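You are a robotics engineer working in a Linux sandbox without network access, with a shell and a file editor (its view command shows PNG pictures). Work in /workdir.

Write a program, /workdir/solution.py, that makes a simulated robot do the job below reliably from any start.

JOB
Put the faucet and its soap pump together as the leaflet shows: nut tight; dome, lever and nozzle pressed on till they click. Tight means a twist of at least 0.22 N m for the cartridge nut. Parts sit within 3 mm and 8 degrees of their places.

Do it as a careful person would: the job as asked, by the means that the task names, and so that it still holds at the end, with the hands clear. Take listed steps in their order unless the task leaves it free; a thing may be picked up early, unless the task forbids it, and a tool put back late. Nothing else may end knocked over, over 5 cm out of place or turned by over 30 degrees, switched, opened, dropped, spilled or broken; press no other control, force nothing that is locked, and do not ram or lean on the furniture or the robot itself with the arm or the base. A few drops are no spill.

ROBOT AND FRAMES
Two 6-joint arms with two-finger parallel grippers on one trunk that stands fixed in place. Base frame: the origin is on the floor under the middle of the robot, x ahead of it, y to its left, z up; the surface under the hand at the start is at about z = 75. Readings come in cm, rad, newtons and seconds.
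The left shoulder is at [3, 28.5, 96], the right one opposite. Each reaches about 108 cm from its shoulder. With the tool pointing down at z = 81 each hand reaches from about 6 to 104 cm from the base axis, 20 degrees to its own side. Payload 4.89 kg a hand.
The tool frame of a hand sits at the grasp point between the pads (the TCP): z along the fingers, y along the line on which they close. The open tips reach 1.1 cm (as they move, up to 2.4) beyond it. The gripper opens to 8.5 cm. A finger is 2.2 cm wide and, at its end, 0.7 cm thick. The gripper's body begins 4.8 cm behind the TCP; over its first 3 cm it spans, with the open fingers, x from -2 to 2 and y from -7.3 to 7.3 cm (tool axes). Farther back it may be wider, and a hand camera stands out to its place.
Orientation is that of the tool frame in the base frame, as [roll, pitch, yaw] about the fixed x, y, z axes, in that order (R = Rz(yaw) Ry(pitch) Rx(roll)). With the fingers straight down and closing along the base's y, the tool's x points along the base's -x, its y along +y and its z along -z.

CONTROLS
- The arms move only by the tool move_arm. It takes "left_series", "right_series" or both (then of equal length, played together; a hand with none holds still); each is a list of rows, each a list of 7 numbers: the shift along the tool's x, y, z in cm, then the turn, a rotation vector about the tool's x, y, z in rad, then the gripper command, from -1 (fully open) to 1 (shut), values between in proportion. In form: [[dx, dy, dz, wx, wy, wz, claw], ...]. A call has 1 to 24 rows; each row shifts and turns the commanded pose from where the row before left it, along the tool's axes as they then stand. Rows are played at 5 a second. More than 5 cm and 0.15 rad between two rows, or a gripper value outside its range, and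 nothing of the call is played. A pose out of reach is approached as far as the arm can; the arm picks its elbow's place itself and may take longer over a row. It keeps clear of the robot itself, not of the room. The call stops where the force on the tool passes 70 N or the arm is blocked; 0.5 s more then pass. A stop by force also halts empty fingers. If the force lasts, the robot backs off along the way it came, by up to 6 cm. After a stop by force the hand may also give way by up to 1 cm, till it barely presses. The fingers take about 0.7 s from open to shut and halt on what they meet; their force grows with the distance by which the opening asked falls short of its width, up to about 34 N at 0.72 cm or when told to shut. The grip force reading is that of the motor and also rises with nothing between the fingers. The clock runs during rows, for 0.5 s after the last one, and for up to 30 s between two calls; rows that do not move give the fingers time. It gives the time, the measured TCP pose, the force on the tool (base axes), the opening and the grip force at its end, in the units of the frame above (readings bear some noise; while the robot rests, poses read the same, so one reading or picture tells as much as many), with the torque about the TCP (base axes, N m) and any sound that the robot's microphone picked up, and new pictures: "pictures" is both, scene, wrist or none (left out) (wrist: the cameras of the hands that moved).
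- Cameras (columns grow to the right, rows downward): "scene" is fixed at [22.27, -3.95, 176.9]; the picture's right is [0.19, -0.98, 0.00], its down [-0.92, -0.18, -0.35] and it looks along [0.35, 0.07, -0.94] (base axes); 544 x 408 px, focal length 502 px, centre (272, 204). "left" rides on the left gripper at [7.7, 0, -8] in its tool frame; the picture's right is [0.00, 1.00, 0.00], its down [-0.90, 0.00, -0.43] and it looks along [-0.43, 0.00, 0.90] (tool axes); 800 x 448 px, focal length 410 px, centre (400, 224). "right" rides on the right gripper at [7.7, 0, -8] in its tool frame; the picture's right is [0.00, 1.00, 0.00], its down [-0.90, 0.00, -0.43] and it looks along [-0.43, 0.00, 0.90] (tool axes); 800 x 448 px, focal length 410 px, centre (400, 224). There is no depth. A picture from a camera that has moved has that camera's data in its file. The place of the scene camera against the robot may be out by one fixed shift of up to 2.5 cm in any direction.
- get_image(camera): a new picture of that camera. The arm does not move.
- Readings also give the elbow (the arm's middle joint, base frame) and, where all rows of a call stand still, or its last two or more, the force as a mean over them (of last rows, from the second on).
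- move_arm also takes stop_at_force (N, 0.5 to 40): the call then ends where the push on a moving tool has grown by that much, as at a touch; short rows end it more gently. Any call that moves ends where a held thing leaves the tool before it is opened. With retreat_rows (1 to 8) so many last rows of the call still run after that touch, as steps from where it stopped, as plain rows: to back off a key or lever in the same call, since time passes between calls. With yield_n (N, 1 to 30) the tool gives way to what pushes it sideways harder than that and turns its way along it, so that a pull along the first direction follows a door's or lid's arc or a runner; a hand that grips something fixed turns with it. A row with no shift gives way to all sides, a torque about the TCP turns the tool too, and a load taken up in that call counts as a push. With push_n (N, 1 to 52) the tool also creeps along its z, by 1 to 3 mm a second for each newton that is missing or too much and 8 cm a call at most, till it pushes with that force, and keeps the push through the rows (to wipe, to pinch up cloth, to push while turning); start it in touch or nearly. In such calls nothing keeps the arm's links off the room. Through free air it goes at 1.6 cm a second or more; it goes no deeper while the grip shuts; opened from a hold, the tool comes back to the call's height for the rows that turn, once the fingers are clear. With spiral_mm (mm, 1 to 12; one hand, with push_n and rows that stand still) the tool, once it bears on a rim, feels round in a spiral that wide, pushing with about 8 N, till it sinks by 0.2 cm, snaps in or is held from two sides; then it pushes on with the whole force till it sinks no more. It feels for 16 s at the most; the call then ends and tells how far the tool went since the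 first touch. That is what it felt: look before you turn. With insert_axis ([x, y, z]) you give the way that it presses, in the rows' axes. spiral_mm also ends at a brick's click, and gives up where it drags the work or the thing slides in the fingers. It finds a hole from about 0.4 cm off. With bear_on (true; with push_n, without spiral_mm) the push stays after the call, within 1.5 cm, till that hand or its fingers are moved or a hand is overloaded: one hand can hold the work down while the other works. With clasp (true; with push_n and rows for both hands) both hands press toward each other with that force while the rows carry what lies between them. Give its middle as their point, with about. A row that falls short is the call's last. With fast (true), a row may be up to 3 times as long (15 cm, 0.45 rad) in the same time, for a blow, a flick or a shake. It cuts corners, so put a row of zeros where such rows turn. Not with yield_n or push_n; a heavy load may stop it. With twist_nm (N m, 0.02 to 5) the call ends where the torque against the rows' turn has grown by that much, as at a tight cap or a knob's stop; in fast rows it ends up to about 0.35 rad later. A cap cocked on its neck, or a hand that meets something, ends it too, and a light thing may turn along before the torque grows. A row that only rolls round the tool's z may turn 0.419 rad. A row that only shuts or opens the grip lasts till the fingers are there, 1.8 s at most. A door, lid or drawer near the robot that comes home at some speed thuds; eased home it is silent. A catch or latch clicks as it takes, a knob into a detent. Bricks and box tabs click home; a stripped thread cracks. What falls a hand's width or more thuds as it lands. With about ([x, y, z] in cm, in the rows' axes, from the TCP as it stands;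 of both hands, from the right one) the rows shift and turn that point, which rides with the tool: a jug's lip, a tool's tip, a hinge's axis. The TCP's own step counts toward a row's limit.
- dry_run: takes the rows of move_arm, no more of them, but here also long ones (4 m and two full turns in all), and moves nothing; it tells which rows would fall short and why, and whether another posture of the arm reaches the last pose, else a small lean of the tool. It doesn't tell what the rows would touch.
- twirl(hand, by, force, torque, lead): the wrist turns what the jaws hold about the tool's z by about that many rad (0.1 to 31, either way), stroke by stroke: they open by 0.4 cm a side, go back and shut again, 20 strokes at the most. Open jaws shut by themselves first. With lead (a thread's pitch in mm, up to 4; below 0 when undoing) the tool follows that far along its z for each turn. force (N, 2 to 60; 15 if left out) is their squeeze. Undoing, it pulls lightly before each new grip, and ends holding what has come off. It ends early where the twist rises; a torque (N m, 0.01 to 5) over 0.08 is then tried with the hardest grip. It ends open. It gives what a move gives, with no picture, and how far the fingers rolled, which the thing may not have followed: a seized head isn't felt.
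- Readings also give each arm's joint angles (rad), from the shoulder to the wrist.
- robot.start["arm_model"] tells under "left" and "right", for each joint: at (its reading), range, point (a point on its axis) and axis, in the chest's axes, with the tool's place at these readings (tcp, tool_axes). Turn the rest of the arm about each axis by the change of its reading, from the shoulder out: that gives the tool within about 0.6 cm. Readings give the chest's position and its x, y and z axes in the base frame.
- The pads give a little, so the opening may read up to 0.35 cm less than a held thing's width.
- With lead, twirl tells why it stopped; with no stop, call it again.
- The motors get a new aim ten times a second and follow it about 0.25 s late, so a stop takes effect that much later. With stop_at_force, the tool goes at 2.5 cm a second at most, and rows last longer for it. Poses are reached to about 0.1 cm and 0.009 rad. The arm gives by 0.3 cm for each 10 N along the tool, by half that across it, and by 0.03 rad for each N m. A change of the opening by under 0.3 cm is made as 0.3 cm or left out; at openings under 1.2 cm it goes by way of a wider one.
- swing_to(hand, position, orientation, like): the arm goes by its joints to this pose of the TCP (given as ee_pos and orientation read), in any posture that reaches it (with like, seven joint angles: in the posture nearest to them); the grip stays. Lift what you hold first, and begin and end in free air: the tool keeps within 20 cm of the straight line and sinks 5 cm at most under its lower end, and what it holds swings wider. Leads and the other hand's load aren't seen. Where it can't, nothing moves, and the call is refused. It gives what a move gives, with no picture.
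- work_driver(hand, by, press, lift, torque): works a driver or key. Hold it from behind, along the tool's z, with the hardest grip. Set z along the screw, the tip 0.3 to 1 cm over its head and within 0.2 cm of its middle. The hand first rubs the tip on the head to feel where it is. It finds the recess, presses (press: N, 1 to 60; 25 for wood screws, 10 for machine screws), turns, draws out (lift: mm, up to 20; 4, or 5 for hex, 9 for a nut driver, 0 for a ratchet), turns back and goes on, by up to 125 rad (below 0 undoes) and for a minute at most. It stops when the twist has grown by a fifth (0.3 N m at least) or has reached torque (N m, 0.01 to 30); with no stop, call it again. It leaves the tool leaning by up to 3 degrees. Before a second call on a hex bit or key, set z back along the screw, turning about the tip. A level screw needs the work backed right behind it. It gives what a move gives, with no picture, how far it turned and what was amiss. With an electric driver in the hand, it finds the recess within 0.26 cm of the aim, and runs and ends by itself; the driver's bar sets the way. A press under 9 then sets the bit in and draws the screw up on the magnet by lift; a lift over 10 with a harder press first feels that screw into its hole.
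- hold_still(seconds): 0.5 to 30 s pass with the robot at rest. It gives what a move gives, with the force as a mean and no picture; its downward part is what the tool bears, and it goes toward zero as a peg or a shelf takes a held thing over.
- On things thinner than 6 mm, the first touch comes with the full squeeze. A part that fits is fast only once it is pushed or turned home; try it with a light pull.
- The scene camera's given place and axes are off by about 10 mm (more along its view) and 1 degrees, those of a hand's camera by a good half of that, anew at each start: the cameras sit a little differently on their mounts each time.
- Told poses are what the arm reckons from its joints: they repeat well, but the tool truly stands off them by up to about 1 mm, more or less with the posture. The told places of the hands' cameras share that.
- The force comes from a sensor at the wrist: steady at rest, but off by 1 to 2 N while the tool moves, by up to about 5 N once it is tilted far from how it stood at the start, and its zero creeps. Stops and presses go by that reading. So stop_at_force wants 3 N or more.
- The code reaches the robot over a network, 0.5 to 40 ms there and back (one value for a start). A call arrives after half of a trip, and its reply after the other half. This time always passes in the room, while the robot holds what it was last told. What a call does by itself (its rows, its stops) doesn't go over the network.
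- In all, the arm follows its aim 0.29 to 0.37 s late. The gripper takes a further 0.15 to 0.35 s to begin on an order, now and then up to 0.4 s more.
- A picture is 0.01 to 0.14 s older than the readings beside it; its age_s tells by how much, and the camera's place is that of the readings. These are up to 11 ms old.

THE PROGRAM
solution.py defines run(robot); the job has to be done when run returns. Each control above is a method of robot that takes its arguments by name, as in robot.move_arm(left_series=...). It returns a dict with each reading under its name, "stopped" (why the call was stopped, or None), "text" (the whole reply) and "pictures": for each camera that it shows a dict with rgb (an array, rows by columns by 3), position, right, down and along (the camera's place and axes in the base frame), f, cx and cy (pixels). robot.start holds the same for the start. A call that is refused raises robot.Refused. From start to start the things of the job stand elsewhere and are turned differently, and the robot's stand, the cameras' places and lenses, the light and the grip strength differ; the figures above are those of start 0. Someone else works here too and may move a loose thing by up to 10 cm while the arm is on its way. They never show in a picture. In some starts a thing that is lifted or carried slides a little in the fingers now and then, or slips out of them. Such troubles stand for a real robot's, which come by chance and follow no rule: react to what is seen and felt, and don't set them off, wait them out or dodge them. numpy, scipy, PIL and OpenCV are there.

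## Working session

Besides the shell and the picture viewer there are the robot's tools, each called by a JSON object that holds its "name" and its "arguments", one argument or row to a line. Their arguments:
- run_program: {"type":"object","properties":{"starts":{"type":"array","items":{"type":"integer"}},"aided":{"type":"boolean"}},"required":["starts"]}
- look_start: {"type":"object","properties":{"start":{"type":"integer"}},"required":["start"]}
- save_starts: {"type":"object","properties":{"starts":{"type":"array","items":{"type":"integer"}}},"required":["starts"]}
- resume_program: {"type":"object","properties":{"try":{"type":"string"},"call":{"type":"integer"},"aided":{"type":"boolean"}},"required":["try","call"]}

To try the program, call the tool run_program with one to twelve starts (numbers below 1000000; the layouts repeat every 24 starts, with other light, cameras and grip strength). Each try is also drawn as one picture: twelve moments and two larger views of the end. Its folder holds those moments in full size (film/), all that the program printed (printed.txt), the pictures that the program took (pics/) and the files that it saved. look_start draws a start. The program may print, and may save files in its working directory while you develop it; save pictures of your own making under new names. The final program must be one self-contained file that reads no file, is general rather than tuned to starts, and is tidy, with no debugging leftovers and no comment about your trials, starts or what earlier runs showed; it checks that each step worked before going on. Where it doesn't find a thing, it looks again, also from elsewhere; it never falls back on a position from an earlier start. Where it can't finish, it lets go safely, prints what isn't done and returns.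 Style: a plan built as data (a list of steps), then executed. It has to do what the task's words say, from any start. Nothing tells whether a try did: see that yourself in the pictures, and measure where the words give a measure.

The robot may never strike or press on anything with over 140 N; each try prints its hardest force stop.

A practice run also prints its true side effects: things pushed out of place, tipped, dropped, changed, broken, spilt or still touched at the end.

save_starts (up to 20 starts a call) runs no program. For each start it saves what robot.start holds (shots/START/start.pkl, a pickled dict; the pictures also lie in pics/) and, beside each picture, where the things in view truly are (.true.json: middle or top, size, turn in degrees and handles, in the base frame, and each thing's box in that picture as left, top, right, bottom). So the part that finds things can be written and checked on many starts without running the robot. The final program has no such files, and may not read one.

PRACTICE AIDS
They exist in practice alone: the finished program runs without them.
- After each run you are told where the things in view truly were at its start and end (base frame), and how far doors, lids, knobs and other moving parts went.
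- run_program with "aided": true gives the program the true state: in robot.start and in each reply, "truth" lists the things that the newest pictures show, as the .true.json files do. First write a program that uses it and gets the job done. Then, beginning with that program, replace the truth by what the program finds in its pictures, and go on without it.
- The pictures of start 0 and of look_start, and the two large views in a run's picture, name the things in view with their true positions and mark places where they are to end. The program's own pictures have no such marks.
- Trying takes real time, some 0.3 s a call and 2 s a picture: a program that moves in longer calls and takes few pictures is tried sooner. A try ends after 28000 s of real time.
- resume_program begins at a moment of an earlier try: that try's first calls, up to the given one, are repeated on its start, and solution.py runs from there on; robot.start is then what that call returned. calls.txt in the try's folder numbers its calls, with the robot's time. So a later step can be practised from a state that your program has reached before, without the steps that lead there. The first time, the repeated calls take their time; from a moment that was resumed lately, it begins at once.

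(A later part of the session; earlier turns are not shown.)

```bash
cd /workdir; cat dev/p7_scout.py dev/p8_fitter.py
```

```text
# -------------------------------------------------------------------------------- looking around

LIKELY, CERTAIN = 0.45, 0.58


class Scout:
    """Moves the hands about and finds out where things are."""

    def __init__(self, robot):
        self.arms = [Arm(robot, "right"), Arm(robot, "left")]
        self.bench = self.planner = None
        self.views = []

    def travel(self, arm, goal):
        if self.planner:
            step = 1.4 if arm.load else 3.5
            arm.follow(*self.planner.route(arm, goal, step), step=step)
        else:
            arm.follow(arm.at_height(max(106, arm.height)), goal)

    def park(self, arm):
        home = camera_above((50, arm.side * 42, TABLE), 46, arm.side * np.pi / 2)
        if not arm.is_at(home, 1):
            self.travel(arm, home)

    def move(self, arm, goal):
        self.park(self.arms[arm is self.arms[0]])
        self.travel(arm, goal)

    def look_from(self, arm, pose):
        self.move(arm, pose)
        return arm.look()

    def look_down(self, arm, spot):
        """Looks from high above the spot, or from as near to it as the arm reaches."""
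        return self.look_from(arm, arm.reined(camera_above((*spot[:2], TABLE), 43, arm.side * np.pi / 2)))

    def sweep(self, arm):
        """Looks at the deck from three sides, and down on this arm's half of the bench."""
        deck, views = self.bench.deck.pose, []
        middle = carry(deck, (0, 4, 0))
        for side in (-1.1, 0, 1.1):
            poses = (camera_above(middle, 33 / np.cos(slant), heading(middle - arm.base) + side * share, slant)
                     for share, slant in ((1, 0.445), (0.8, 0.55), (0.6, 0.65), (0.4, 0.75)))
            views += [self.look_from(arm, pose) for pose in itertools.islice(filter(arm.reaches, poses), 1)]
        spots = sorted((carry(deck, (x, y, 0)) for x in (-12, 12) for y in (-22, -2, 18, 38)),
                       key=lambda spot: arm.side * round(spot[1], -1))
        return views + [self.look_down(arm, spot) for spot in spots[4:]]

    def close_views(self, spot):
        """Looks at the spot from above and from two sides, with the hand that comes closest."""
        def viewpoints(arm):
            found = []
            for side, slant in ((-1.6, 0.5), (0, 0.1), (1.6, 0.5)):
                poses = (arm.reined(camera_above(spot, distance, heading(spot - arm.base) + share * side, slant))
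                         for distance in (27, 32, 38) for share in (1, 0.6, 1.4))
                found += itertools.islice((pose for pose in poses if self.planner.is_free(arm, pose)), 1)
            return found

        options = {arm: viewpoints(arm) for arm in sorted(self.arms, key=lambda arm: norm(arm.pose[:3, 3] - spot))}
        arm = max(options, key=lambda arm: round(sum(20 / norm(pose[:3, 3] - spot) for pose in options[arm])))
        return [self.look_from(arm, pose) for pose in options[arm]] or [self.look_down(arm, spot)]

    def find_deck(self):
        right, left = self.arms
        for arm, spot in ((right, (66, -3)), (right, (60, -28)), (left, (60, 25)), (right, (82, -3)), (right, (45, -3))):
            view = self.look_down(arm, spot)
            atlas = Atlas([view], np.subtract(spot, (28, 22)), np.add(spot, (28, 22)))
            deck = best_of(fit(place, [view], [1, 1, 1, 0.02, 0.02, 0.1], (6, 5, *FINE[:4]))
                           for place in atlas.search(DECK, [shift(z=DECK_TOP)], all_yaws(DECK), 3))
            if deck.score > 0.52:
                self.bench, self.views = Bench(Thing(DECK, level(deck.pose, DECK_TOP))), [view]
                return
        raise Trouble("the deck was not found")

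    def calibrate(self, arm, widths):
        """Finds the deck's place and the camera's true seat on the hand together."""
        deck = self.bench.deck
        views = [view for view in self.views if view.camera is arm.camera and view.holds(view.project(deck.middle), 60)]
        deck = fit(deck, views, [1, 1, 0.03, 0.002, 0.002, 0.1], widths, camera=arm.camera)
        if deck.score < 0.5:
            arm.camera = Camera()
            raise Trouble(f"the {arm.name} camera could not be calibrated")
        self.bench.deck = Thing(DECK, level(deck.pose, DECK_TOP))

    def survey(self, _step):
        self.planner = None
        self.find_deck()
        bench = self.bench
        for arm in self.arms:
            self.views += self.sweep(arm)
            self.calibrate(arm, (14, 12, 10, 8, 6, 5, *FINE))
        bench.find_leaflet(self.views)
        bench.find_outline(self.views)
        self.planner = Planner(bench, self.arms)
        for arm in self.arms[::-1]:
            over = carry(bench.deck.pose, (0, 0, 14))
            self.views += [self.look_from(arm, arm.reined(shift(*over) @ turn(Z, heading(over - arm.base) + side) @ DOWN))
                           for side in (-0.8, 0.8)]
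            self.calibrate(arm, (6, 5, *FINE))
        bench.find_standing(LOOSE, self.views, *bench.area())
        self.find_missing(self.views, *bench.area())
        bench.find_clutter(self.views)

    def examine(self, kind, spot, hints=()):
        """The likeliest pose of a part near the spot, seen from close by; hints are poses to try as well."""
        bench, views = self.bench, self.close_views(spot)
        hinted = [bench.refit(Thing(kind.shape, pose), kind, views, kind.slack) for pose in hints
                  if norm((carry(pose, kind.shape.middle) - spot)[:2]) < 6]
        found = [Thing(kind.shape, shift(*spot)), *hinted]
        for leaning in (False, True):
            if best_of(found).score < (CERTAIN if leaning else 0.7):
                found += bench.find_fallen(kind, views, spot - 5, spot + 5, leaning)
        return max(found, key=lambda thing: thing.score + 0.08 * (thing in hinted))

    def search(self, kind, views, low, high, hints=()):
        """Examines the few places where the views may show a part; returns the best find."""
        bench = self.bench
        places = bench.find_fallen(kind, views, low, high)
        places += [bench.refit(Thing(kind.shape, pose), kind, views, kind.slack) for pose in hints]
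        best = Thing(kind.shape, np.eye(4))
        for _ in range(3):
            if places and best.score < CERTAIN:
                spot = best_of(places).middle
                best = best_of([best, self.examine(kind, spot, hints)])
                places = [place for place in places if norm((place.middle - spot)[:2]) > 4]
        return best

    def find_missing(self, views, low, high, hints=None, enough=LIKELY):
        """Looks for all that is unaccounted for; hints holds, by kind, poses to try as well."""
        bench = self.bench
        bench.find_standing([kind for kind in bench.missing() if not kind.grips], views, low, high)
        for kind in bench.missing():
            if kind.grips:
                thing = self.search(kind, views, low, high, (hints or {}).get(kind, ()))
                if thing.score > enough:
                    bench.loose[thing] = kind

    def look_around(self, spot, hints):
        """Takes stock again of what lies near the spot."""
        views = [self.look_down(self.arms[int(spot[1] > 0)], spot + offset) for offset in (-9 * X, 9 * X)]
        self.bench.forget_vanished(views)
        self.find_missing(views, spot - 20, spot + 20, hints)

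    def look_everywhere(self, hints, enough):
        views = [view for arm in self.arms for view in self.sweep(arm)]
        self.bench.forget_vanished(views)
        self.find_missing(views, *self.bench.area(), hints, enough)


# ------------------------------------------------------------------------------------- handling

class Handler(Scout):
    """Takes, carries and lets go of parts."""

    def __init__(self, robot):
        super().__init__(robot)
        self.grasp = None       # the grasp under way
        self.spot = None        # where the work was last

    def sight(self, grasp):
        """Brings the open hand before the thing and makes sure of where it lies."""
        arm, kind, known, bench = grasp.arm, grasp.kind, grasp.thing, self.bench
        if arm.opening < grasp.opening - 3:
            arm.set_opening(grasp.opening)
        arm.claw = claw_for(grasp.opening)
        view = self.look_from(arm, known.pose @ grasp.hold @ shift(z=-APPROACH))
        seen = fit(known, [view], kind.slack, (8, 6, 5, *FINE), bench.around(known))
        if kind is cartridge:
            seen = best_of([seen, bench.refit(seen, kind, [view], kind.slack)])
        if seen.score < SEEN or pose_gap(known.pose, seen.pose) > 2:
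            raise Trouble(f"the {kind.name} is not where it was")
        bench.update(known, seen)
        grasp.thing = seen
        if bench.forget_vanished([view]):
            raise Trouble(f"something near the {kind.name} has been moved")

    def grip(self, grasp):
        """Closes the hand on the thing."""
        self.grasp = grasp
        self.planner.tried.append(grasp.thing.pose @ grasp.hold)
        self.sight(grasp)
        arm, name, thing = grasp.arm, grasp.kind.name, grasp.thing
        tool = above_table(thing.pose @ grasp.hold, grasp.grip.width)
        arm.follow(tool @ shift(z=0.5 - APPROACH))
        if arm.feel(tool @ shift(z=-1.5)) or arm.feel(tool) > 0.35:
            raise Trouble(f"the fingers met something on their way to the {name}")
        view, screens = arm.look(), self.bench.around(thing)
        if view.share_of(thing, screens) > 0.25:
            seen = fit(thing, [view], grasp.kind.slack, (12, 10, 8, 6, 5, *FINE), screens)
            if seen.score < 0.25 or norm((seen.middle - thing.middle)[:2]) > 0.6:
                raise Trouble(f"the {name} is no longer between the fingers")
        arm.set_opening(0)
        if not max(0.15, grasp.grip.width - 0.6) < arm.opening < grasp.grip.width + 0.9:
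            raise Trouble(f"the fingers missed the {name}")

    def take_in_place(self, thing, kind, goal, fitting=True):
        """Grips a thing on the deck, to turn it there."""
        grasp = self.planner.choose([thing], kind, any_of(goal), fitting, lifting=False)
        if grasp is None:
            raise Trouble(f"there is no way to get at the {kind.name}")
        self.grip(grasp)
        return grasp

    def fetch(self, grasp):
        """Takes the thing and lifts it clear."""
        self.grip(grasp)
        arm, thing = grasp.arm, grasp.thing
        self.bench.forget(thing)
        arm.load, arm.load_width = Thing(thing.shape, inverse(arm.pose) @ thing.pose), arm.opening
        offsets = 0.3 * Z, grasp.slide + 0.3 * Z, grasp.slide + 2 * Z
        arm.follow(*(shift(*offset) @ arm.pose for offset in offsets), step=0.8)

    @staticmethod
    def measure_load(grasp, view):
        """The held part as the view shows it; it may have slid or turned between the pads."""
        def fitted(pose, widths):
            return fit(Thing(grasp.kind.shape, pose), [view], [0.4, 0.15, 0.4, 0.02, 0.12, 0.12], widths, axes=pads)

        pads = view.tool @ shift(z=tip_reach(grasp.arm.opening) - 0.4)
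        known = view.tool @ grasp.arm.load.pose
        held = fitted(known, (12, 10, 8, 6, 5, *FINE))
        if held.score < 0.8 or pose_gap(held.pose, known) > 0.25:
            changes = [shift(x, 0, z) for x in (0, -0.7, 0.7) for z in (0, 0.7, 1.4, -0.7)]
            changes += [shift(z=z) @ turn(Y, pitch) @ turn(Z, spin) for pitch in np.arange(-7, 8) * 0.15 for z in (0, 0.7)
                        for spin in ((0, -0.25, 0.25) if grasp.kind.keyed and not z else (0,))]
            rough = sorted((fitted(pads @ change @ inverse(pads) @ known, (20, 15, 11, 8, 5, 3)) for change in changes),
                           key=lambda thing: -thing.score)
            other = best_of(fitted(thing.pose, (8, 6, 5, *FINE)) for thing in rough[:4])
            if other.score > held.score + 0.06:
                held = other
        return held

    def line_up(self, grasp, height, exactly=True):
        """Brings the held part to a height above a goal; returns the tool's pose for the part at that goal."""
        arm, bench = grasp.arm, self.bench
        for _ in range(4):
            if grasp.goal is None or pose_gap(grasp.hold, inverse(arm.load.pose)) > 0.7:
                grasp.hold = inverse(arm.load.pose)
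                grasp.goal = self.planner.place(grasp, arm.pose, 25 if exactly else 100)[1]
            if grasp.goal is None:
                raise Trouble(f"the {grasp.kind.name} cannot be put down as it is held")
            aimed = grasp.goal @ inverse(arm.load.pose)
            view = self.look_from(arm, shift(z=height) @ aimed)
            held = self.measure_load(grasp, view)
            if held.score > SEEN:
                arm.load = Thing(held.shape, inverse(view.tool) @ held.pose)
            elif exactly:
                raise Trouble(f"the {grasp.kind.name} could not be made out in the hand")
            deck = fit(bench.deck, [view], [0.2, 0.2, 0.05, 0.002, 0.002, 0.005], (5, *FINE), [held, *bench.fitted])
            drift = deck.pose @ inverse(bench.deck.pose) if exactly and deck.score > 0.45 else np.eye(4)
            seated = drift @ grasp.goal @ inverse(arm.load.pose)
            if pose_gap(aimed, grasp.goal @ inverse(arm.load.pose)) < (0.7 if exactly else 1.5):
                arm.follow(shift(z=height) @ seated)
                return seated
        raise Trouble(f"the {grasp.kind.name} does not keep still in the hand")

    def let_go(self, arm):
        arm.release()
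        arm.back_off(APPROACH)
        self.grasp, self.spot = None, arm.pose[:3, 3]

    def set_down(self, grasp):
        """Lays the held part on the bench and sees how it comes to rest."""
        arm, kind = grasp.arm, grasp.kind
        arm.feel(shift(z=-0.4) @ self.line_up(grasp, 1.5, exactly=False), force=3.5)
        left = Thing(kind.shape, arm.pose @ arm.load.pose)
        self.let_go(arm)
        thing = self.examine(kind, left.middle, [left.pose])
        if thing.score < SEEN:
            raise Trouble(f"the {kind.name} is not where it was put down")
        self.bench.loose[thing] = kind

    def set_aside(self, thing, kind, keep_clear):
        grasp = self.planner.choose([thing], kind, self.planner.resting_places(thing, kind, keep_clear))
        if grasp:
            self.fetch(grasp)
            self.set_down(grasp)

    def put_away(self, grasp):
        """Brings the held part to a free place on the bench, unless it sticks where it is."""
        arm = grasp.arm
        if not arm.feel(shift(z=2) @ arm.pose, force=10):
            held = Thing(grasp.kind.shape, arm.pose @ arm.load.pose)
            grasp.goals, grasp.goal = self.planner.resting_places(held, grasp.kind), None
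            self.set_down(grasp)

    def draw_back(self, arm):
        """Frees the hand; what is still between the fingers is first lowered till it bears."""
        arm.load = None
        if arm.claw > 0.99:
            arm.set_opening(0)
            if arm.opening > 0.25:
                arm.feel(shift(z=TABLE + 0.2 - hand_at(arm.pose, arm.opening)[:, 2].min()) @ arm.pose, force=4)
                arm.release()
        if not self.planner.is_free(arm, arm.pose):
            arm.back_off(5)

    def empty_hands(self):
        """Ends the grasp under way, whatever has become of it."""
        grasp = self.grasp
        if grasp and grasp.arm.load:
            with contextlib.suppress(Trouble):
                self.put_away(grasp)
        if self.grasp:
            self.grasp = None
            self.bench.forget(grasp.thing)
            self.draw_back(grasp.arm)


# ----------------------------------------------------------------------------------- assembling

ATTEMPTS = 8
TIGHT = 0.33            # N m


class Fitter(Handler):
    """Carries out the steps of the plan and checks each one."""

    def __init__(self, robot):
        super().__init__(robot)
        self.clicks_before = 0

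    def seat(self, step):
        return self.bench.deck.pose @ step.seat

    def goals(self, step):
        return any_of(*(self.seat(step) @ turn(Z, spin) for spin in ([0] if step.kind.keyed else SPINS[::2])))

    def hints(self, step):
        """Where the step's part may have come to rest on its way into its place."""
        heights = (0, 0.6, 1.5, 2.5, 4, 6.5)
        return [shift(z=z) @ self.seat(step) for z in heights if z < step.mouth - step.seat[2, 3] + 0.7]

    def sits(self, thing, step, above=0.35):
        """Whether the thing is seen square in the step's place, at most so far above it."""
        error = inverse(self.seat(step)) @ thing.pose
        turned = step.kind in (lever, nozzle) and abs(heading(error[:3, 0])) > 0.14
        return (thing.score > SEEN and norm(error[:2, 3]) < 0.35 and -0.35 < error[2, 3] < above
                and lean(error) < 0.09 and not turned)

    def in_place(self, step, above):
        """Makes sure that the step's part is known; returns it if it already lies in its place."""
        for enough in (LIKELY, SEEN):
            if not self.bench.of_kind(step.kind):
                self.look_everywhere({step.kind: self.hints(step)}, enough)
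        if not self.bench.of_kind(step.kind):
            raise Lost(f"the {step.kind.name} was not found")
        return next((thing for thing in self.bench.of_kind(step.kind) if self.sits(thing, step, above)), None)

    def best_way(self, planner, step, detour):
        """The grasp that fits the step's part, or one that lays it down better if that is worth the detour."""
        things = self.bench.of_kind(step.kind)
        best = planner.choose(things, step.kind, self.goals(step), fitting=True)
        for thing in things:
            if best is None or best.cost > 10 + detour:
                fitted_spout = [Thing(SPOUT, self.bench.deck.pose @ SPOUT_SEAT)]
                aside = planner.choose([thing], step.kind, planner.resting_places(thing, step.kind, fitted_spout))
                if aside and (best is None or aside.cost + detour < best.cost):
                    best = aside
        return best

    def swing_spout_aside(self, step, bar):
        """Swivels the fitted spout if that opens a way to the step's part below the bar."""
        seat = self.bench.deck.pose @ SPOUT_SEAT
        for thing in (thing for thing in self.bench.fitted if thing.shape is SPOUT):
            best = bar, None
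            for goal in (seat @ turn(Z, spin) for spin in (0, -1.2, 1.2)):
                grasp = self.best_way(Planner(self.bench.supposing(thing, Thing(SPOUT, goal)), self.arms), step, 2)
                best = cheapest(best, (grasp.cost, goal) if grasp else best)
            if best[1] is not None:
                self.swivel(thing, spout, best[1])
                return True
        return False

    def take_for(self, step):
        """Takes the step's part by its fitting grip; one that lies badly is first laid down better."""
        for detour in (2, 10, 20, 30, 40):
            self.spot = self.bench.of_kind(step.kind)[0].middle
            grasp = self.best_way(self.planner, step, detour)
            if (not grasp or grasp.cost > 20) and self.swing_spout_aside(step, grasp.cost - 6 if grasp else np.inf):
                continue
            if not grasp:
                break
            self.fetch(grasp)
            if grasp.fitting:
                return grasp
            self.set_down(grasp)
        self.bench.forget(self.bench.of_kind(step.kind)[0])
        raise Trouble(f"there is no way to take the {step.kind.name}")

    def insert(self, step):
        """Brings the step's part and lowers it into its fit till it bears."""
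        grasp = self.take_for(step)
        arm = grasp.arm
        mouth, hover = (height - step.seat[2, 3] for height in (step.mouth, step.clear + 1.2))
        for _ in range(2):
            seated = self.line_up(grasp, hover)
            end = seated[2, 3]
            if not arm.feel(shift(z=mouth + 0.35) @ seated):
                arm.feel(shift(z=step.depth) @ seated)
            if arm.height > end + step.rest:
                arm.press(9, spiral_mm=3)
            if step.rest < arm.height - end < mouth - 0.3:
                arm.feel(arm.at_height(end + step.depth))
            if arm.height <= end + step.rest:
                return grasp
            if arm.feel(arm.at_height(end + hover), force=12):
                break
        raise Trouble(f"the {step.kind.name} does not go into its place")

    def inspect(self, arm, step):
        """The step's part in its place, as the hand's camera sees it; it is noted as loose there."""
        bench, view, nominal = self.bench, arm.look(), Thing(step.kind.shape, self.seat(step))
        for thing in bench.of_kind(step.kind):
            if overlaps(thing, [nominal]) or norm(thing.middle - nominal.middle) < 1.5:
                bench.forget(thing)
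        seated, raised = (fit(Thing(nominal.shape, shift(z=z) @ nominal.pose), [view], [0.2, 0.2, 0.3, 0.04, 0.04, 0.1],
                              (8, 6, *FINE), bench.around(nominal)) for z in (0, 0.6))
        thing = bench.judged(raised if raised.score > seated.score + 0.1 else seated, [view], bench.around(nominal))
        if thing.score > SEEN:
            bench.loose[thing] = step.kind
        return thing

    def leave(self, arm, step):
        self.let_go(arm)
        return self.inspect(arm, step)

    def accept(self, thing, step):
        self.bench.forget(thing)
        twist = heading((inverse(self.seat(step)) @ thing.pose)[:3, 0])
        self.bench.fitted.append(Thing(thing.shape, self.seat(step) @ turn(Z, twist), thing.score))

    def slide_in(self, step):
        thing = self.in_place(step, 0.35) or self.leave(self.insert(step).arm, step)
        if not self.sits(thing, step):
            raise Trouble(f"the {step.kind.name} does not sit right")
        self.accept(thing, step)

    def screw_on(self, step):
        thing = self.in_place(step, step.rest + 0.1) or self.leave(self.insert(step).arm, step)
        if not self.sits(thing, step, step.rest + 0.1):
            raise Trouble(f"the {step.kind.name} does not sit square on the thread")
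        thing.pose = shift(*self.seat(step)[:2, 3], thing.pose[2, 3])
        arm = self.take_in_place(thing, step.kind, thing.pose).arm
        tight = any(arm.twirl(25.0, TIGHT) for _ in range(3))
        thing = self.leave(arm, step)
        if not self.sits(thing, step):
            self.bench.forget(thing)
            thing = self.examine(step.kind, thing.middle, self.hints(step))
            self.bench.loose[thing] = step.kind
        if tight and not self.sits(thing, step):
            self.take_in_place(thing, step.kind, thing.pose).arm.twirl(-8.0, 3 * TIGHT)
        if not (tight and self.sits(thing, step)):
            raise Trouble(f"the {step.kind.name} did not screw down tight")
        self.accept(thing, step)

    def clicked(self):
        return sum(arm.clicks for arm in self.arms) > self.clicks_before

    def press_on_top(self, thing, step):
        """Presses a part that lies in its place with the fingertips, which cannot slide as the pads may."""
        opening = step.straddle
        top = self.seat(step) @ shift(z=thing.shape.skin[:, 2].max() + tip_reach(opening))
        arm, tool = self.planner.upright_hand(top, opening, thing)
        arm.set_opening(opening)
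        self.move(arm, shift(z=3) @ tool)
        arm.feel(shift(z=-0.3) @ tool)
        for force in (24, 38):
            if not self.clicked():
                arm.press(force)
        arm.back_off(APPROACH)
        return self.inspect(arm, step)

    def snap_on(self, step):
        thing = self.in_place(step, step.rest + 0.2)
        if thing and not self.clicked():
            thing = self.press_on_top(thing, step)
        if not self.clicked():
            arm = self.insert(step).arm
            if not self.clicked():
                arm.press(22)
            thing = self.leave(arm, step)
        if not self.clicked() and self.sits(thing, step, step.rest + 0.2):
            thing = self.press_on_top(thing, step)
        if not (thing and self.clicked()):
            raise Trouble(f"the {step.kind.name} did not click into its place")
        self.accept(thing, step)

    def swivel(self, thing, kind, goal):
        """Turns a fitted part about its axis."""
        grasp = self.take_in_place(thing, kind, goal, fitting=False)
        twist, hand = heading((inverse(goal) @ grasp.thing.pose)[:3, 0]), inverse(goal) @ grasp.arm.pose
        grasp.arm.follow(*(goal @ turn(Z, -share * twist) @ hand for share in np.linspace(1 / 16, 1, 16)))
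        self.bench.update(grasp.thing, Thing(thing.shape, goal))
        self.let_go(grasp.arm)

    def turn_to_front(self, step):
        """Looks at a fitted part that swivels and, if need be, turns it to the front."""
        bench, seat = self.bench, self.seat(step)
        for _ in range(3):
            known = next(thing for thing in bench.fitted if thing.shape is step.kind.shape)
            views = self.close_views(known.middle)
            thing = best_of(fit(Thing(known.shape, known.pose @ turn(Z, spin)), views, [0.05] * 3 + [0.005, 0.005, 0.2],
                                (7, 6, 5, *FINE), bench.around(known), seat) for spin in np.arange(-10, 11) * 0.13)
            if thing.score < SEEN:
                raise Trouble(f"the {step.kind.name} is not seen in its place")
            bench.update(known, thing)
            if abs(heading((inverse(seat) @ thing.pose)[:3, 0])) < 0.07:
                return
            self.swivel(thing, step.kind, seat)
        raise Trouble(f"the {step.kind.name} does not turn to the front")

    def make_room(self, step):
        """Moves away the parts that the fitted spout would bar."""
        bench, barrier = self.bench, Thing(SPOUT, self.seat(step))
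        to_come = {later.kind: later for later in PLAN[PLAN.index(step):] if later.kind is not spout}
        for thing, kind in list(bench.loose.items()):
            if kind not in to_come or cKDTree(barrier.skin[:, :2]).query(thing.pose[:2, 3])[0] > 11:
                continue
            cover = next(iter(bench.of_kind(spout)), None)
            then = Planner(bench.supposing(cover, barrier), self.arms).choose([thing], kind, self.goals(to_come[kind]), True)
            bar = min(then.cost - 1, 30) if then else 30
            if bar < 7:
                continue
            places = self.planner.resting_places(thing, kind, [barrier])
            now = self.planner.choose([thing], kind, places)
            if cover and (not now or now.cost > 12):
                freed = Planner(bench.supposing(cover), self.arms).choose([thing], kind, places)
                if freed and freed.cost + 2 < min(bar, now.cost if now else bar):
                    self.set_aside(cover, spout, [barrier, thing])
                    now = freed
            if now and now.cost < bar:
                self.set_aside(thing, kind, [barrier])

    def recover(self, step):
        """Frees the hands and looks afresh at where the work was."""
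        hints = {step.kind: self.hints(step)} if step.mouth else {}
        worked = self.grasp
        self.empty_hands()
        if worked:
            hints.setdefault(worked.kind, []).append(worked.thing.pose)
            self.spot = worked.arm.pose[:3, 3]
        if self.spot is not None:
            self.look_around(self.spot, hints)

    def carry_out(self, step):
        self.clicks_before = sum(arm.clicks for arm in self.arms)
        for attempt in range(1, ATTEMPTS + 1):
            try:
                if attempt > 1:
                    self.recover(step)
                return step.action(self, step)
            except Trouble as trouble:
                if attempt == ATTEMPTS or isinstance(trouble, Lost):
                    raise
```

```bash
cd /workdir; cat dev/p1_geom.py dev/p2_models.py
```

```text
"""Assembles the kitchen faucet and its soap pump as the leaflet shows.

Lengths are in cm, angles in rad; a pose is a 4 x 4 matrix in the base frame. Parts are found and
measured by matching the edges of simple solid models against pictures of the hand cameras.
"""
import contextlib
import copy
import functools
import itertools
from dataclasses import dataclass, field
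from typing import Callable

import cv2
import numpy as np
from scipy import ndimage
from scipy.spatial import ConvexHull, cKDTree
from scipy.spatial.transform import Rotation

# ------------------------------------------------------------------------------------ geometry

X, Y, Z = np.eye(3)
TABLE = 75.0


def shift(x=0.0, y=0.0, z=0.0):
    pose = np.eye(4)
    pose[:3, 3] = x, y, z
    return pose


def turn(axis, angle=1.0):
    pose = np.eye(4)
    pose[:3, :3] = cv2.Rodrigues(np.asarray(axis, float) * angle)[0]
    return pose


def inverse(pose):
    out = np.eye(4)
    out[:3, :3] = pose[:3, :3].T
    out[:3, 3] = -pose[:3, :3].T @ pose[:3, 3]
    return out


def carry(pose, points):
    return np.asarray(points, float) @ pose[:3, :3].T + pose[:3, 3]


def rotvec(pose):
    return Rotation.from_matrix(pose[:3, :3]).as_rotvec()


def from_twist(twist):
    return shift(*twist[:3]) @ turn(twist[3:])


def to_twist(pose):
    return np.r_[pose[:3, 3], rotvec(pose)]


def norm(vectors):
    return np.sqrt(np.sum(np.square(vectors), axis=-1))


def wrap(angle):
    return (angle + np.pi) % (2 * np.pi) - np.pi


def heading(vector):
    return np.arctan2(vector[1], vector[0])


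def lean(pose):
    """The angle between a pose's z axis and the vertical."""
    return np.arccos(np.clip(pose[2, 2], -1, 1))


def turn_onto(start, end):
    """The shortest turn that takes one direction onto another."""
    axis = np.cross(start, end)
    if norm(axis) < 1e-9:
        return np.eye(4) if np.dot(start, end) > 0 else turn(X if abs(start[0]) < 0.9 else Y, np.pi)
    return turn(axis / norm(axis), np.arctan2(norm(axis), np.dot(start, end)))


def angle_between(a, b):
    return np.arccos(np.clip(np.dot(a, b), -1, 1))


def all_directions(count):
    """Unit vectors spread evenly over the sphere."""
    z = 1 - (2 * np.arange(count) + 1) / count
    angle = np.pi * (3 - np.sqrt(5)) * np.arange(count)
    return np.c_[np.sqrt(1 - z * z) * np.cos(angle), np.sqrt(1 - z * z) * np.sin(angle), z]


def line_samples(a, b, step):
    count = max(1, int(norm(b - a) / step + 0.5))
    share = (np.arange(count)[:, None] + 0.5) / count
    return a + share * (b - a), np.tile((b - a) / norm(b - a), (count, 1))


def circle_samples(radius, z, step):
    count = max(8, int(2 * np.pi * radius / step))
    angle = np.arange(count) * 2 * np.pi / count
    cos, sin = np.cos(angle), np.sin(angle)
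    return np.c_[radius * cos, radius * sin, np.full(count, z)], np.c_[-sin, cos, np.zeros(count)]


class Round:
    """A cylinder, cone or tube about the z axis of its frame; rims names the ends that show an edge."""

    def __init__(self, low, high, radius, top_radius=None, bore=0.0, frame=None, rims="lh", tint=None):
        self.low, self.high, self.radius, self.bore = low, high, radius, bore
        self.top_radius = radius if top_radius is None else top_radius
        self.slope = (self.top_radius - radius) / (high - low)
        self.frame = np.eye(4) if frame is None else frame
        self.unframe = inverse(self.frame)
        self.rims, self.tint = rims, tint

    def distance(self, points):
        p = carry(self.unframe, points)
        r, z = np.hypot(p[..., 0], p[..., 1]), p[..., 2]
        side = (r - self.radius - self.slope * (np.clip(z, self.low, self.high) - self.low)) / np.hypot(1, self.slope)
        if self.bore:
            side = np.maximum(side, self.bore - r)
        end = np.maximum(self.low - z, z - self.high)
        return np.where((side > 0) & (end > 0), np.hypot(side, end), np.maximum(side, end))

    def edges(self, eye, step):
        """Runs of (points, directions) that may show as edges from the eye."""
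        runs = []
        for end, z, radius in (("l", self.low, self.radius), ("h", self.high, self.top_radius)):
            if end in self.rims:
                runs += [circle_samples(r, z, step) for r in (radius, self.bore) if r]
        ex, ey, ez = carry(self.unframe, eye)
        cosine = (self.radius + self.slope * (ez - self.low)) / max(np.hypot(ex, ey), 1e-9)
        if abs(cosine) < 1:
            for angle in np.arctan2(ey, ex) + np.array([1, -1]) * np.arccos(cosine):
                out = np.array([np.cos(angle), np.sin(angle), 0])
                runs.append(line_samples(out * self.radius + Z * self.low, out * self.top_radius + Z * self.high, step))
        return [(carry(self.frame, p), d @ self.frame[:3, :3].T) for p, d in runs]

    def skin(self, step):
        levels = np.linspace(self.low, self.high, 2 + int((self.high - self.low) / step))
        rings = [circle_samples(self.radius + self.slope * (z - self.low), z, step)[0] for z in levels]
        return carry(self.frame, np.vstack(rings))


class Block:
    """A box with the given spans along the axes of its frame."""

    def __init__(self, xs, ys, zs, frame=None, tint=None):
        self.spans = np.array([xs, ys, zs], float)
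        self.middle, self.half = self.spans.mean(1), abs(self.spans[:, 1] - self.spans[:, 0]) / 2
        self.frame = np.eye(4) if frame is None else frame
        self.unframe = inverse(self.frame)
        self.tint = tint

    def distance(self, points):
        q = abs(carry(self.unframe, points) - self.middle) - self.half
        most = np.maximum(np.maximum(q[..., 0], q[..., 1]), q[..., 2])
        return np.where(most > 0, norm(np.maximum(q, 0)), most)

    def edges(self, eye, step):
        runs = []
        for axis, signs in itertools.product(range(3), itertools.product((-1, 1), repeat=2)):
            a, b = (self.middle + self.half * np.insert(signs, axis, end) for end in (-1, 1))
            runs.append(line_samples(a, b, step))
        return [(carry(self.frame, p), d @ self.frame[:3, :3].T) for p, d in runs]

    def skin(self, step):
        ticks = [np.linspace(a, b, 2 + int(abs(b - a) / step)) for a, b in self.spans]
        grid = np.stack(np.meshgrid(*ticks), -1).reshape(-1, 3)
        return carry(self.frame, grid[(abs(grid - self.middle) > self.half - 1e-6).any(1)])


def pipe(path, radius, tint=None):
    """Round pieces along a bent path."""
    path = np.array(path, float)
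    return [Round(0, norm(b - a), radius, frame=shift(*a) @ turn_onto(Z, (b - a) / norm(b - a)),
                  rims="h" if i == len(path) - 2 else "", tint=tint)
            for i, (a, b) in enumerate(zip(path, path[1:]))]


class Shape:
    """A rigid thing made of solids, in its own frame."""

    def __init__(self, solids, marks=(), step=0.25):
        self.solids, self.marks, self.step = list(solids), list(marks), step
        self.skin = np.vstack([solid.skin(max(0.4, step)) for solid in self.solids])
        self.middle = (self.skin.min(0) + self.skin.max(0)) / 2
        self.reach = norm(self.skin - self.middle).max()

    def distance(self, points):
        return np.min([solid.distance(points) for solid in self.solids], axis=0)

    def hides(self, points, eye):
        """Which points lie behind the shape for the eye (all in the shape's frame)."""
        rays = eye - points
        rays /= norm(rays)[:, None]
        nearest = np.sum((self.middle - points) * rays, axis=1)
        spare = self.reach ** 2 - np.sum((points + nearest[:, None] * rays - self.middle) ** 2, axis=1)
        chord = np.sqrt(np.maximum(spare, 0))
        travel, end = np.maximum(nearest - chord, 0.1), np.minimum(nearest + chord, norm(eye - points))
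        hidden = np.zeros(len(points), bool)
        live = np.flatnonzero(travel < end)
        while len(live):
            gap = self.distance(points[live] + travel[live, None] * rays[live])
            hidden[live[gap < -0.015]] = True
            travel[live] += np.maximum(gap, 0.15 + 0.1 * np.minimum(travel[live], 2))
            live = live[(gap >= -0.015) & (travel[live] < end[live])]
        return hidden

    def edges(self, eye, step=None):
        """Points and directions of the edges that the eye sees."""
        runs = [run for solid in self.solids + self.marks for run in solid.edges(eye, step or self.step)]
        points, directions = (np.vstack(column) for column in zip(*runs))
        seen = ~self.hides(points, eye)
        return points[seen], directions[seen]

    def lying(self, down, height):
        """The pose in which the shape lies on a surface with one of its directions pointing down."""
        return shift(z=height + (self.skin @ down).max()) @ turn_onto(down, -Z)

    def hull(self):
        """The corners of the convex hull, from the centre of mass."""
        grid = np.mgrid[tuple(map(slice, self.skin.min(0), self.skin.max(0), [0.15] * 3))].reshape(3, -1).T
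        return self.skin[ConvexHull(self.skin).vertices] - grid[self.distance(grid) < 0].mean(0)

    def settled(self, down):
        """The direction that points down once the shape, let go on a surface, has toppled to rest."""
        nudges = all_directions(60)
        for stride in (0.12, 0.04):
            for _ in range(40):
                near = down + stride * nudges
                near /= norm(near)[:, None]
                heights = (self.hull @ near.T).max(0)
                if heights.min() > (self.hull @ down).max() - 0.03 * stride:
                    break
                down = near[np.argmin(heights)]
        return down


# -------------------------------------------------------------------------------------- models
# Each part has its origin under the middle of its round body, z up as assembled and x to the front.

BRASS, BLUE, PLAIN, WOOD, BENCH = range(5)
DECK_TOP = TABLE + 7.0
PUMP_SEAT = 11.0
SPOUT_SEAT = shift(z=1.62)
NOZZLE_SEAT = shift(0, PUMP_SEAT, 2.65)
FULL_OPENING = 8.53


def disc(radius, z, x=0.0, y=0.0):
    return Round(z - 0.01, z, radius, frame=shift(x, y), rims="h")


DECK = Shape([Block((-5.42, 5.42), (-6.45, 14.87), (-2.55, 0), tint=PLAIN),
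              Round(0, 0.58, 2.89, tint=PLAIN),
              Round(0.58, 4.6, 1.95, rims="", tint=BRASS),
              Round(4.6, 8.2, 1.95, bore=1.6, rims="h", tint=BRASS),
              Round(0, 1.18, 1.98, bore=1.0, frame=shift(y=PUMP_SEAT), tint=PLAIN)], step=0.35)
DECK_FEET = Shape([Block((-5, 5), (-6.0, -3.9), (-7, -2.5)), Block((-5, 5), (12.4, 14.5), (-7, -2.5)),
                   Block((-1, 1), (-8.1, -6.0), (-7, -6.6)), Block((-1, 1), (14.5, 16.6), (-7, -6.6))], step=1.0)
RING = Shape([Round(0, 0.8, 2.57, bore=2.07, tint=PLAIN)])
SPOUT_PATH = [(2.2, 0, 1.72), (14.3, 0, 6.8), (15.2, 0, 6.85), (15.8, 0, 6.3), (16.0, 0, 5.3), (16.0, 0, 3.6)]
SPOUT = Shape([Round(0, 4.5, 2.57, bore=2.1, tint=PLAIN)] + pipe(SPOUT_PATH, 0.97, PLAIN), step=0.3)
CARTRIDGE = Shape([Round(0, 3.6, 1.47, tint=BLUE), Round(3.6, 4.95, 1.1, tint=BLUE),
                   Block((-0.48, 0.48), (-0.48, 0.48), (4.95, 6.48), tint=BRASS),
                   Block((1.3, 1.83), (-0.27, 0.27), (0.8, 3.1), tint=PLAIN)], step=0.15)
NUT = Shape([Round(0, 1.45, 2.42, bore=2.05, rims="l", tint=BRASS),
             Round(1.45, 1.8, 2.42, bore=1.15, rims="h", tint=BRASS)])
DOME = Shape([Round(0, 1.83, 2.84, bore=2.5, tint=PLAIN), Round(1.83, 2.35, 2.84, 2.6, bore=2.0, rims="", tint=PLAIN),
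              Round(2.35, 2.7, 2.6, 1.95, bore=1.17, rims="", tint=PLAIN)], marks=[disc(1.17, 2.7)])
LEVER = Shape([Round(0, 1.55, 1.87, tint=PLAIN), Round(1.55, 2.37, 1.9, rims="h", tint=PLAIN),
               Round(2.37, 2.7, 1.9, 1.6, rims="h", tint=PLAIN),
               Block((1.5, 8.15), (-0.65, 0.65), (-0.25, 0.15), frame=shift(z=2.05) @ turn(Y, -0.21), tint=PLAIN)],
              marks=[disc(0.25, 2.7, 0.6, 0.4), disc(0.25, 2.7, 0.6, -0.4)], step=0.2)
PUMP = Shape([Round(0, 3.0, 0.7, tint=PLAIN), Round(3.0, 4.36, 1.3, tint=PLAIN), Round(4.36, 5.84, 0.45, tint=PLAIN)],
             step=0.15)
NOZZLE = Shape([Round(0, 1.4, 1.23, tint=PLAIN), Round(1.4, 2.25, 1.27, rims="", tint=PLAIN),
                Round(2.25, 2.4, 1.27, 1.11, rims="h", tint=PLAIN)]
               + pipe([(1.1, 0, 1.85), (5.05, 0, 1.85), (5.6, 0, 1.25)], 0.26, PLAIN), step=0.15)
SPOUT_REST = Shape([Block((-11, 11), (-4, 4), (0, 1.2), tint=WOOD),
                    Round(1.2, 3.2, 1.87, frame=shift(-7.05), tint=WOOD),
                    Block((7.6, 10.15), (-1.38, 1.38), (1.2, 4.9), tint=WOOD)], step=0.5)
PUMP_BLOCK = Shape([Block((-2.5, 2.5), (-2.5, 2.5), (0, 2), tint=WOOD)], marks=[disc(0.85, 2.01)], step=0.35)
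LEAFLET = Shape([Block((-0.4, 0), (-21, 21), (0, 30.4), frame=turn(Y, -0.52), tint=PLAIN)], step=1.0)
LEAFLET_FOOT = Shape([Block((-0.4, 0), (-21, 21), (0, 6), frame=turn(Y, -0.52), tint=PLAIN)], step=1.0)
LEAFLET_STAND = Shape([Block((-3.5, 0), (-21, 21), (0, 30.4), frame=turn(Y, -0.52)),
                       Block((-19.3, -6.5), (-21, 21), (0, 11)), Block((-18, -12.5), (-21, 21), (11, 22))], step=1.5)


def tip_reach(opening):
    """How far the fingertips stand beyond the TCP."""
    return np.sqrt(5.75 ** 2 - (opening / 2 - 0.55) ** 2) - 3.3


def finger_solids(opening):
    inner, tip = opening / 2, tip_reach(opening)
    return [Block((-half, half), (side * inner, side * (inner + thick)), (tip - back, tip - front))
            for side in (-1, 1)
            for half, thick, back, front in ((1.1, 0.75, 3.8, 0), (0.8, 1.45, 4, 0.9), (1.5, 2.7, 6.2, 3.8))]


@functools.lru_cache(maxsize=None)
def fingers(opening):
    return Shape(finger_solids(opening), step=2.0)


@functools.lru_cache(maxsize=None)
def hand_skin(opening):
    """Points on the outside of the gripper, its camera and its mount, in the tool frame."""
    span = max(6.4, opening / 2 + 3)
    body = [Block((-2, 2), (-span, span), (-9.7, -4.8)), Round(-19, -9.5, 3.9),
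            Block((-4.9, -2), (-1.7, 1.7), (-11.5, -7.6)), Block((4, 9.4), (-2.2, 2.2), (-12, -7.3))]
    return np.vstack([solid.skin(0.75) for solid in finger_solids(opening)] + [solid.skin(1.6) for solid in body])


@dataclass(frozen=True, eq=False)
class Grip:
    """A stretch of a part, along the z axis of the frame, that the pads may close on."""
    frame: np.ndarray
    width: float
    reach: float            # how far the fingertips go beyond the frame's origin
    sides: int = 0          # how many flats it has, one facing the frame's y axis; 0 if it is round


@dataclass(frozen=True, eq=False)
class Kind:
    """A kind of loose thing. It is fitted by its first grip; the others serve to move and right it."""
    name: str
    shape: Shape
    keyed: bool = False     # whether it has a front
    grips: tuple = ()
    slant: float = 0.53     # how far the fingers may slant against its axis while it is fitted
    rests: tuple = (shift(z=TABLE),)
    slack: tuple = (0.5, 0.5, 0.08, 0.01, 0.01, 0.2)


SPOUT_RESTS = (*(shift(z=TABLE + z) @ turn(Y, dip) for dip, z in ((0, 1.2), (0.18, 0.45), (0.26, 0.66), (0.33, 2.0))),
               *(shift(z=TABLE + 2.5) @ turn(Y, 0.085) @ turn(X, roll) for roll in (np.pi / 2, -np.pi / 2)))
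TUBE = shift(*SPOUT_PATH[0]) @ turn(Y, 1.173)
HANDLE = shift(z=2.0) @ turn(Y, np.pi / 2 - 0.21)

spout_rest = Kind("spout rest", SPOUT_REST, keyed=True)
pump_block = Kind("pump block", PUMP_BLOCK, keyed=True)
spout = Kind("spout", SPOUT, True,
             (Grip(shift(z=2.9), 5.15, 1.6, 12), *(Grip(TUBE @ shift(z=along), 1.95, 0.8) for along in (3.8, 6.5, 9.5))),
             rests=SPOUT_RESTS, slack=(0.7, 0.7, 0.5, 0.1, 0.1, 0.1))
nut = Kind("cartridge nut", NUT, False, (Grip(shift(z=0.9), 4.85, 0.58),), slant=0.1)
cartridge = Kind("cartridge", CARTRIDGE, True,
                 (Grip(shift(z=4.3), 2.2, 0.45), Grip(shift(z=2.4), 2.95, 0.6), Grip(shift(z=4.65), 2.2, 0.3)), slant=0.3)
ring = Kind("bearing ring", RING, False, (Grip(shift(z=0.4), 5.15, 0.26),))
dome = Kind("dome", DOME, False, (Grip(shift(z=1.1), 5.7, 0.7),))
lever = Kind("lever", LEVER, True, (Grip(shift(z=1.3), 3.8, 0.8), Grip(HANDLE @ shift(z=3.9), 1.3, 0.5, 2),
                                    Grip(HANDLE @ shift(z=3.9) @ turn(Z, np.pi / 2), 0.4, 0.5, 2)))
pump = Kind("soap pump", PUMP, False, (Grip(shift(z=3.7), 2.6, 0.45),), slant=1.06)
nozzle = Kind("nozzle", NOZZLE, True,
              (Grip(shift(z=1.2), 2.55, 0.8), Grip(shift(2.9, 0, 1.85) @ turn(Y, np.pi / 2), 0.52, 0.45)))
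LOOSE = (spout_rest, pump_block, spout, nut, cartridge, ring, ring, dome, lever, pump, nozzle)


@functools.lru_cache(maxsize=None)
def ways_to_lie(kind, leaning=False):
    """The directions of a part that may point down after a fall: on a bare surface, or propped on something."""
    ways = []
    for down in (-Z, Z, *all_directions(300)):
        down = down if leaning else kind.shape.settled(down)
        if not kind.keyed:
            down = np.array([norm(down[:2]), 0, -abs(down[2]) if kind is ring else down[2]])
        if all(angle_between(down, way) > (0.3 if kind.keyed else 0.15) for way in ways):
            ways.append(down)
    return ways
```

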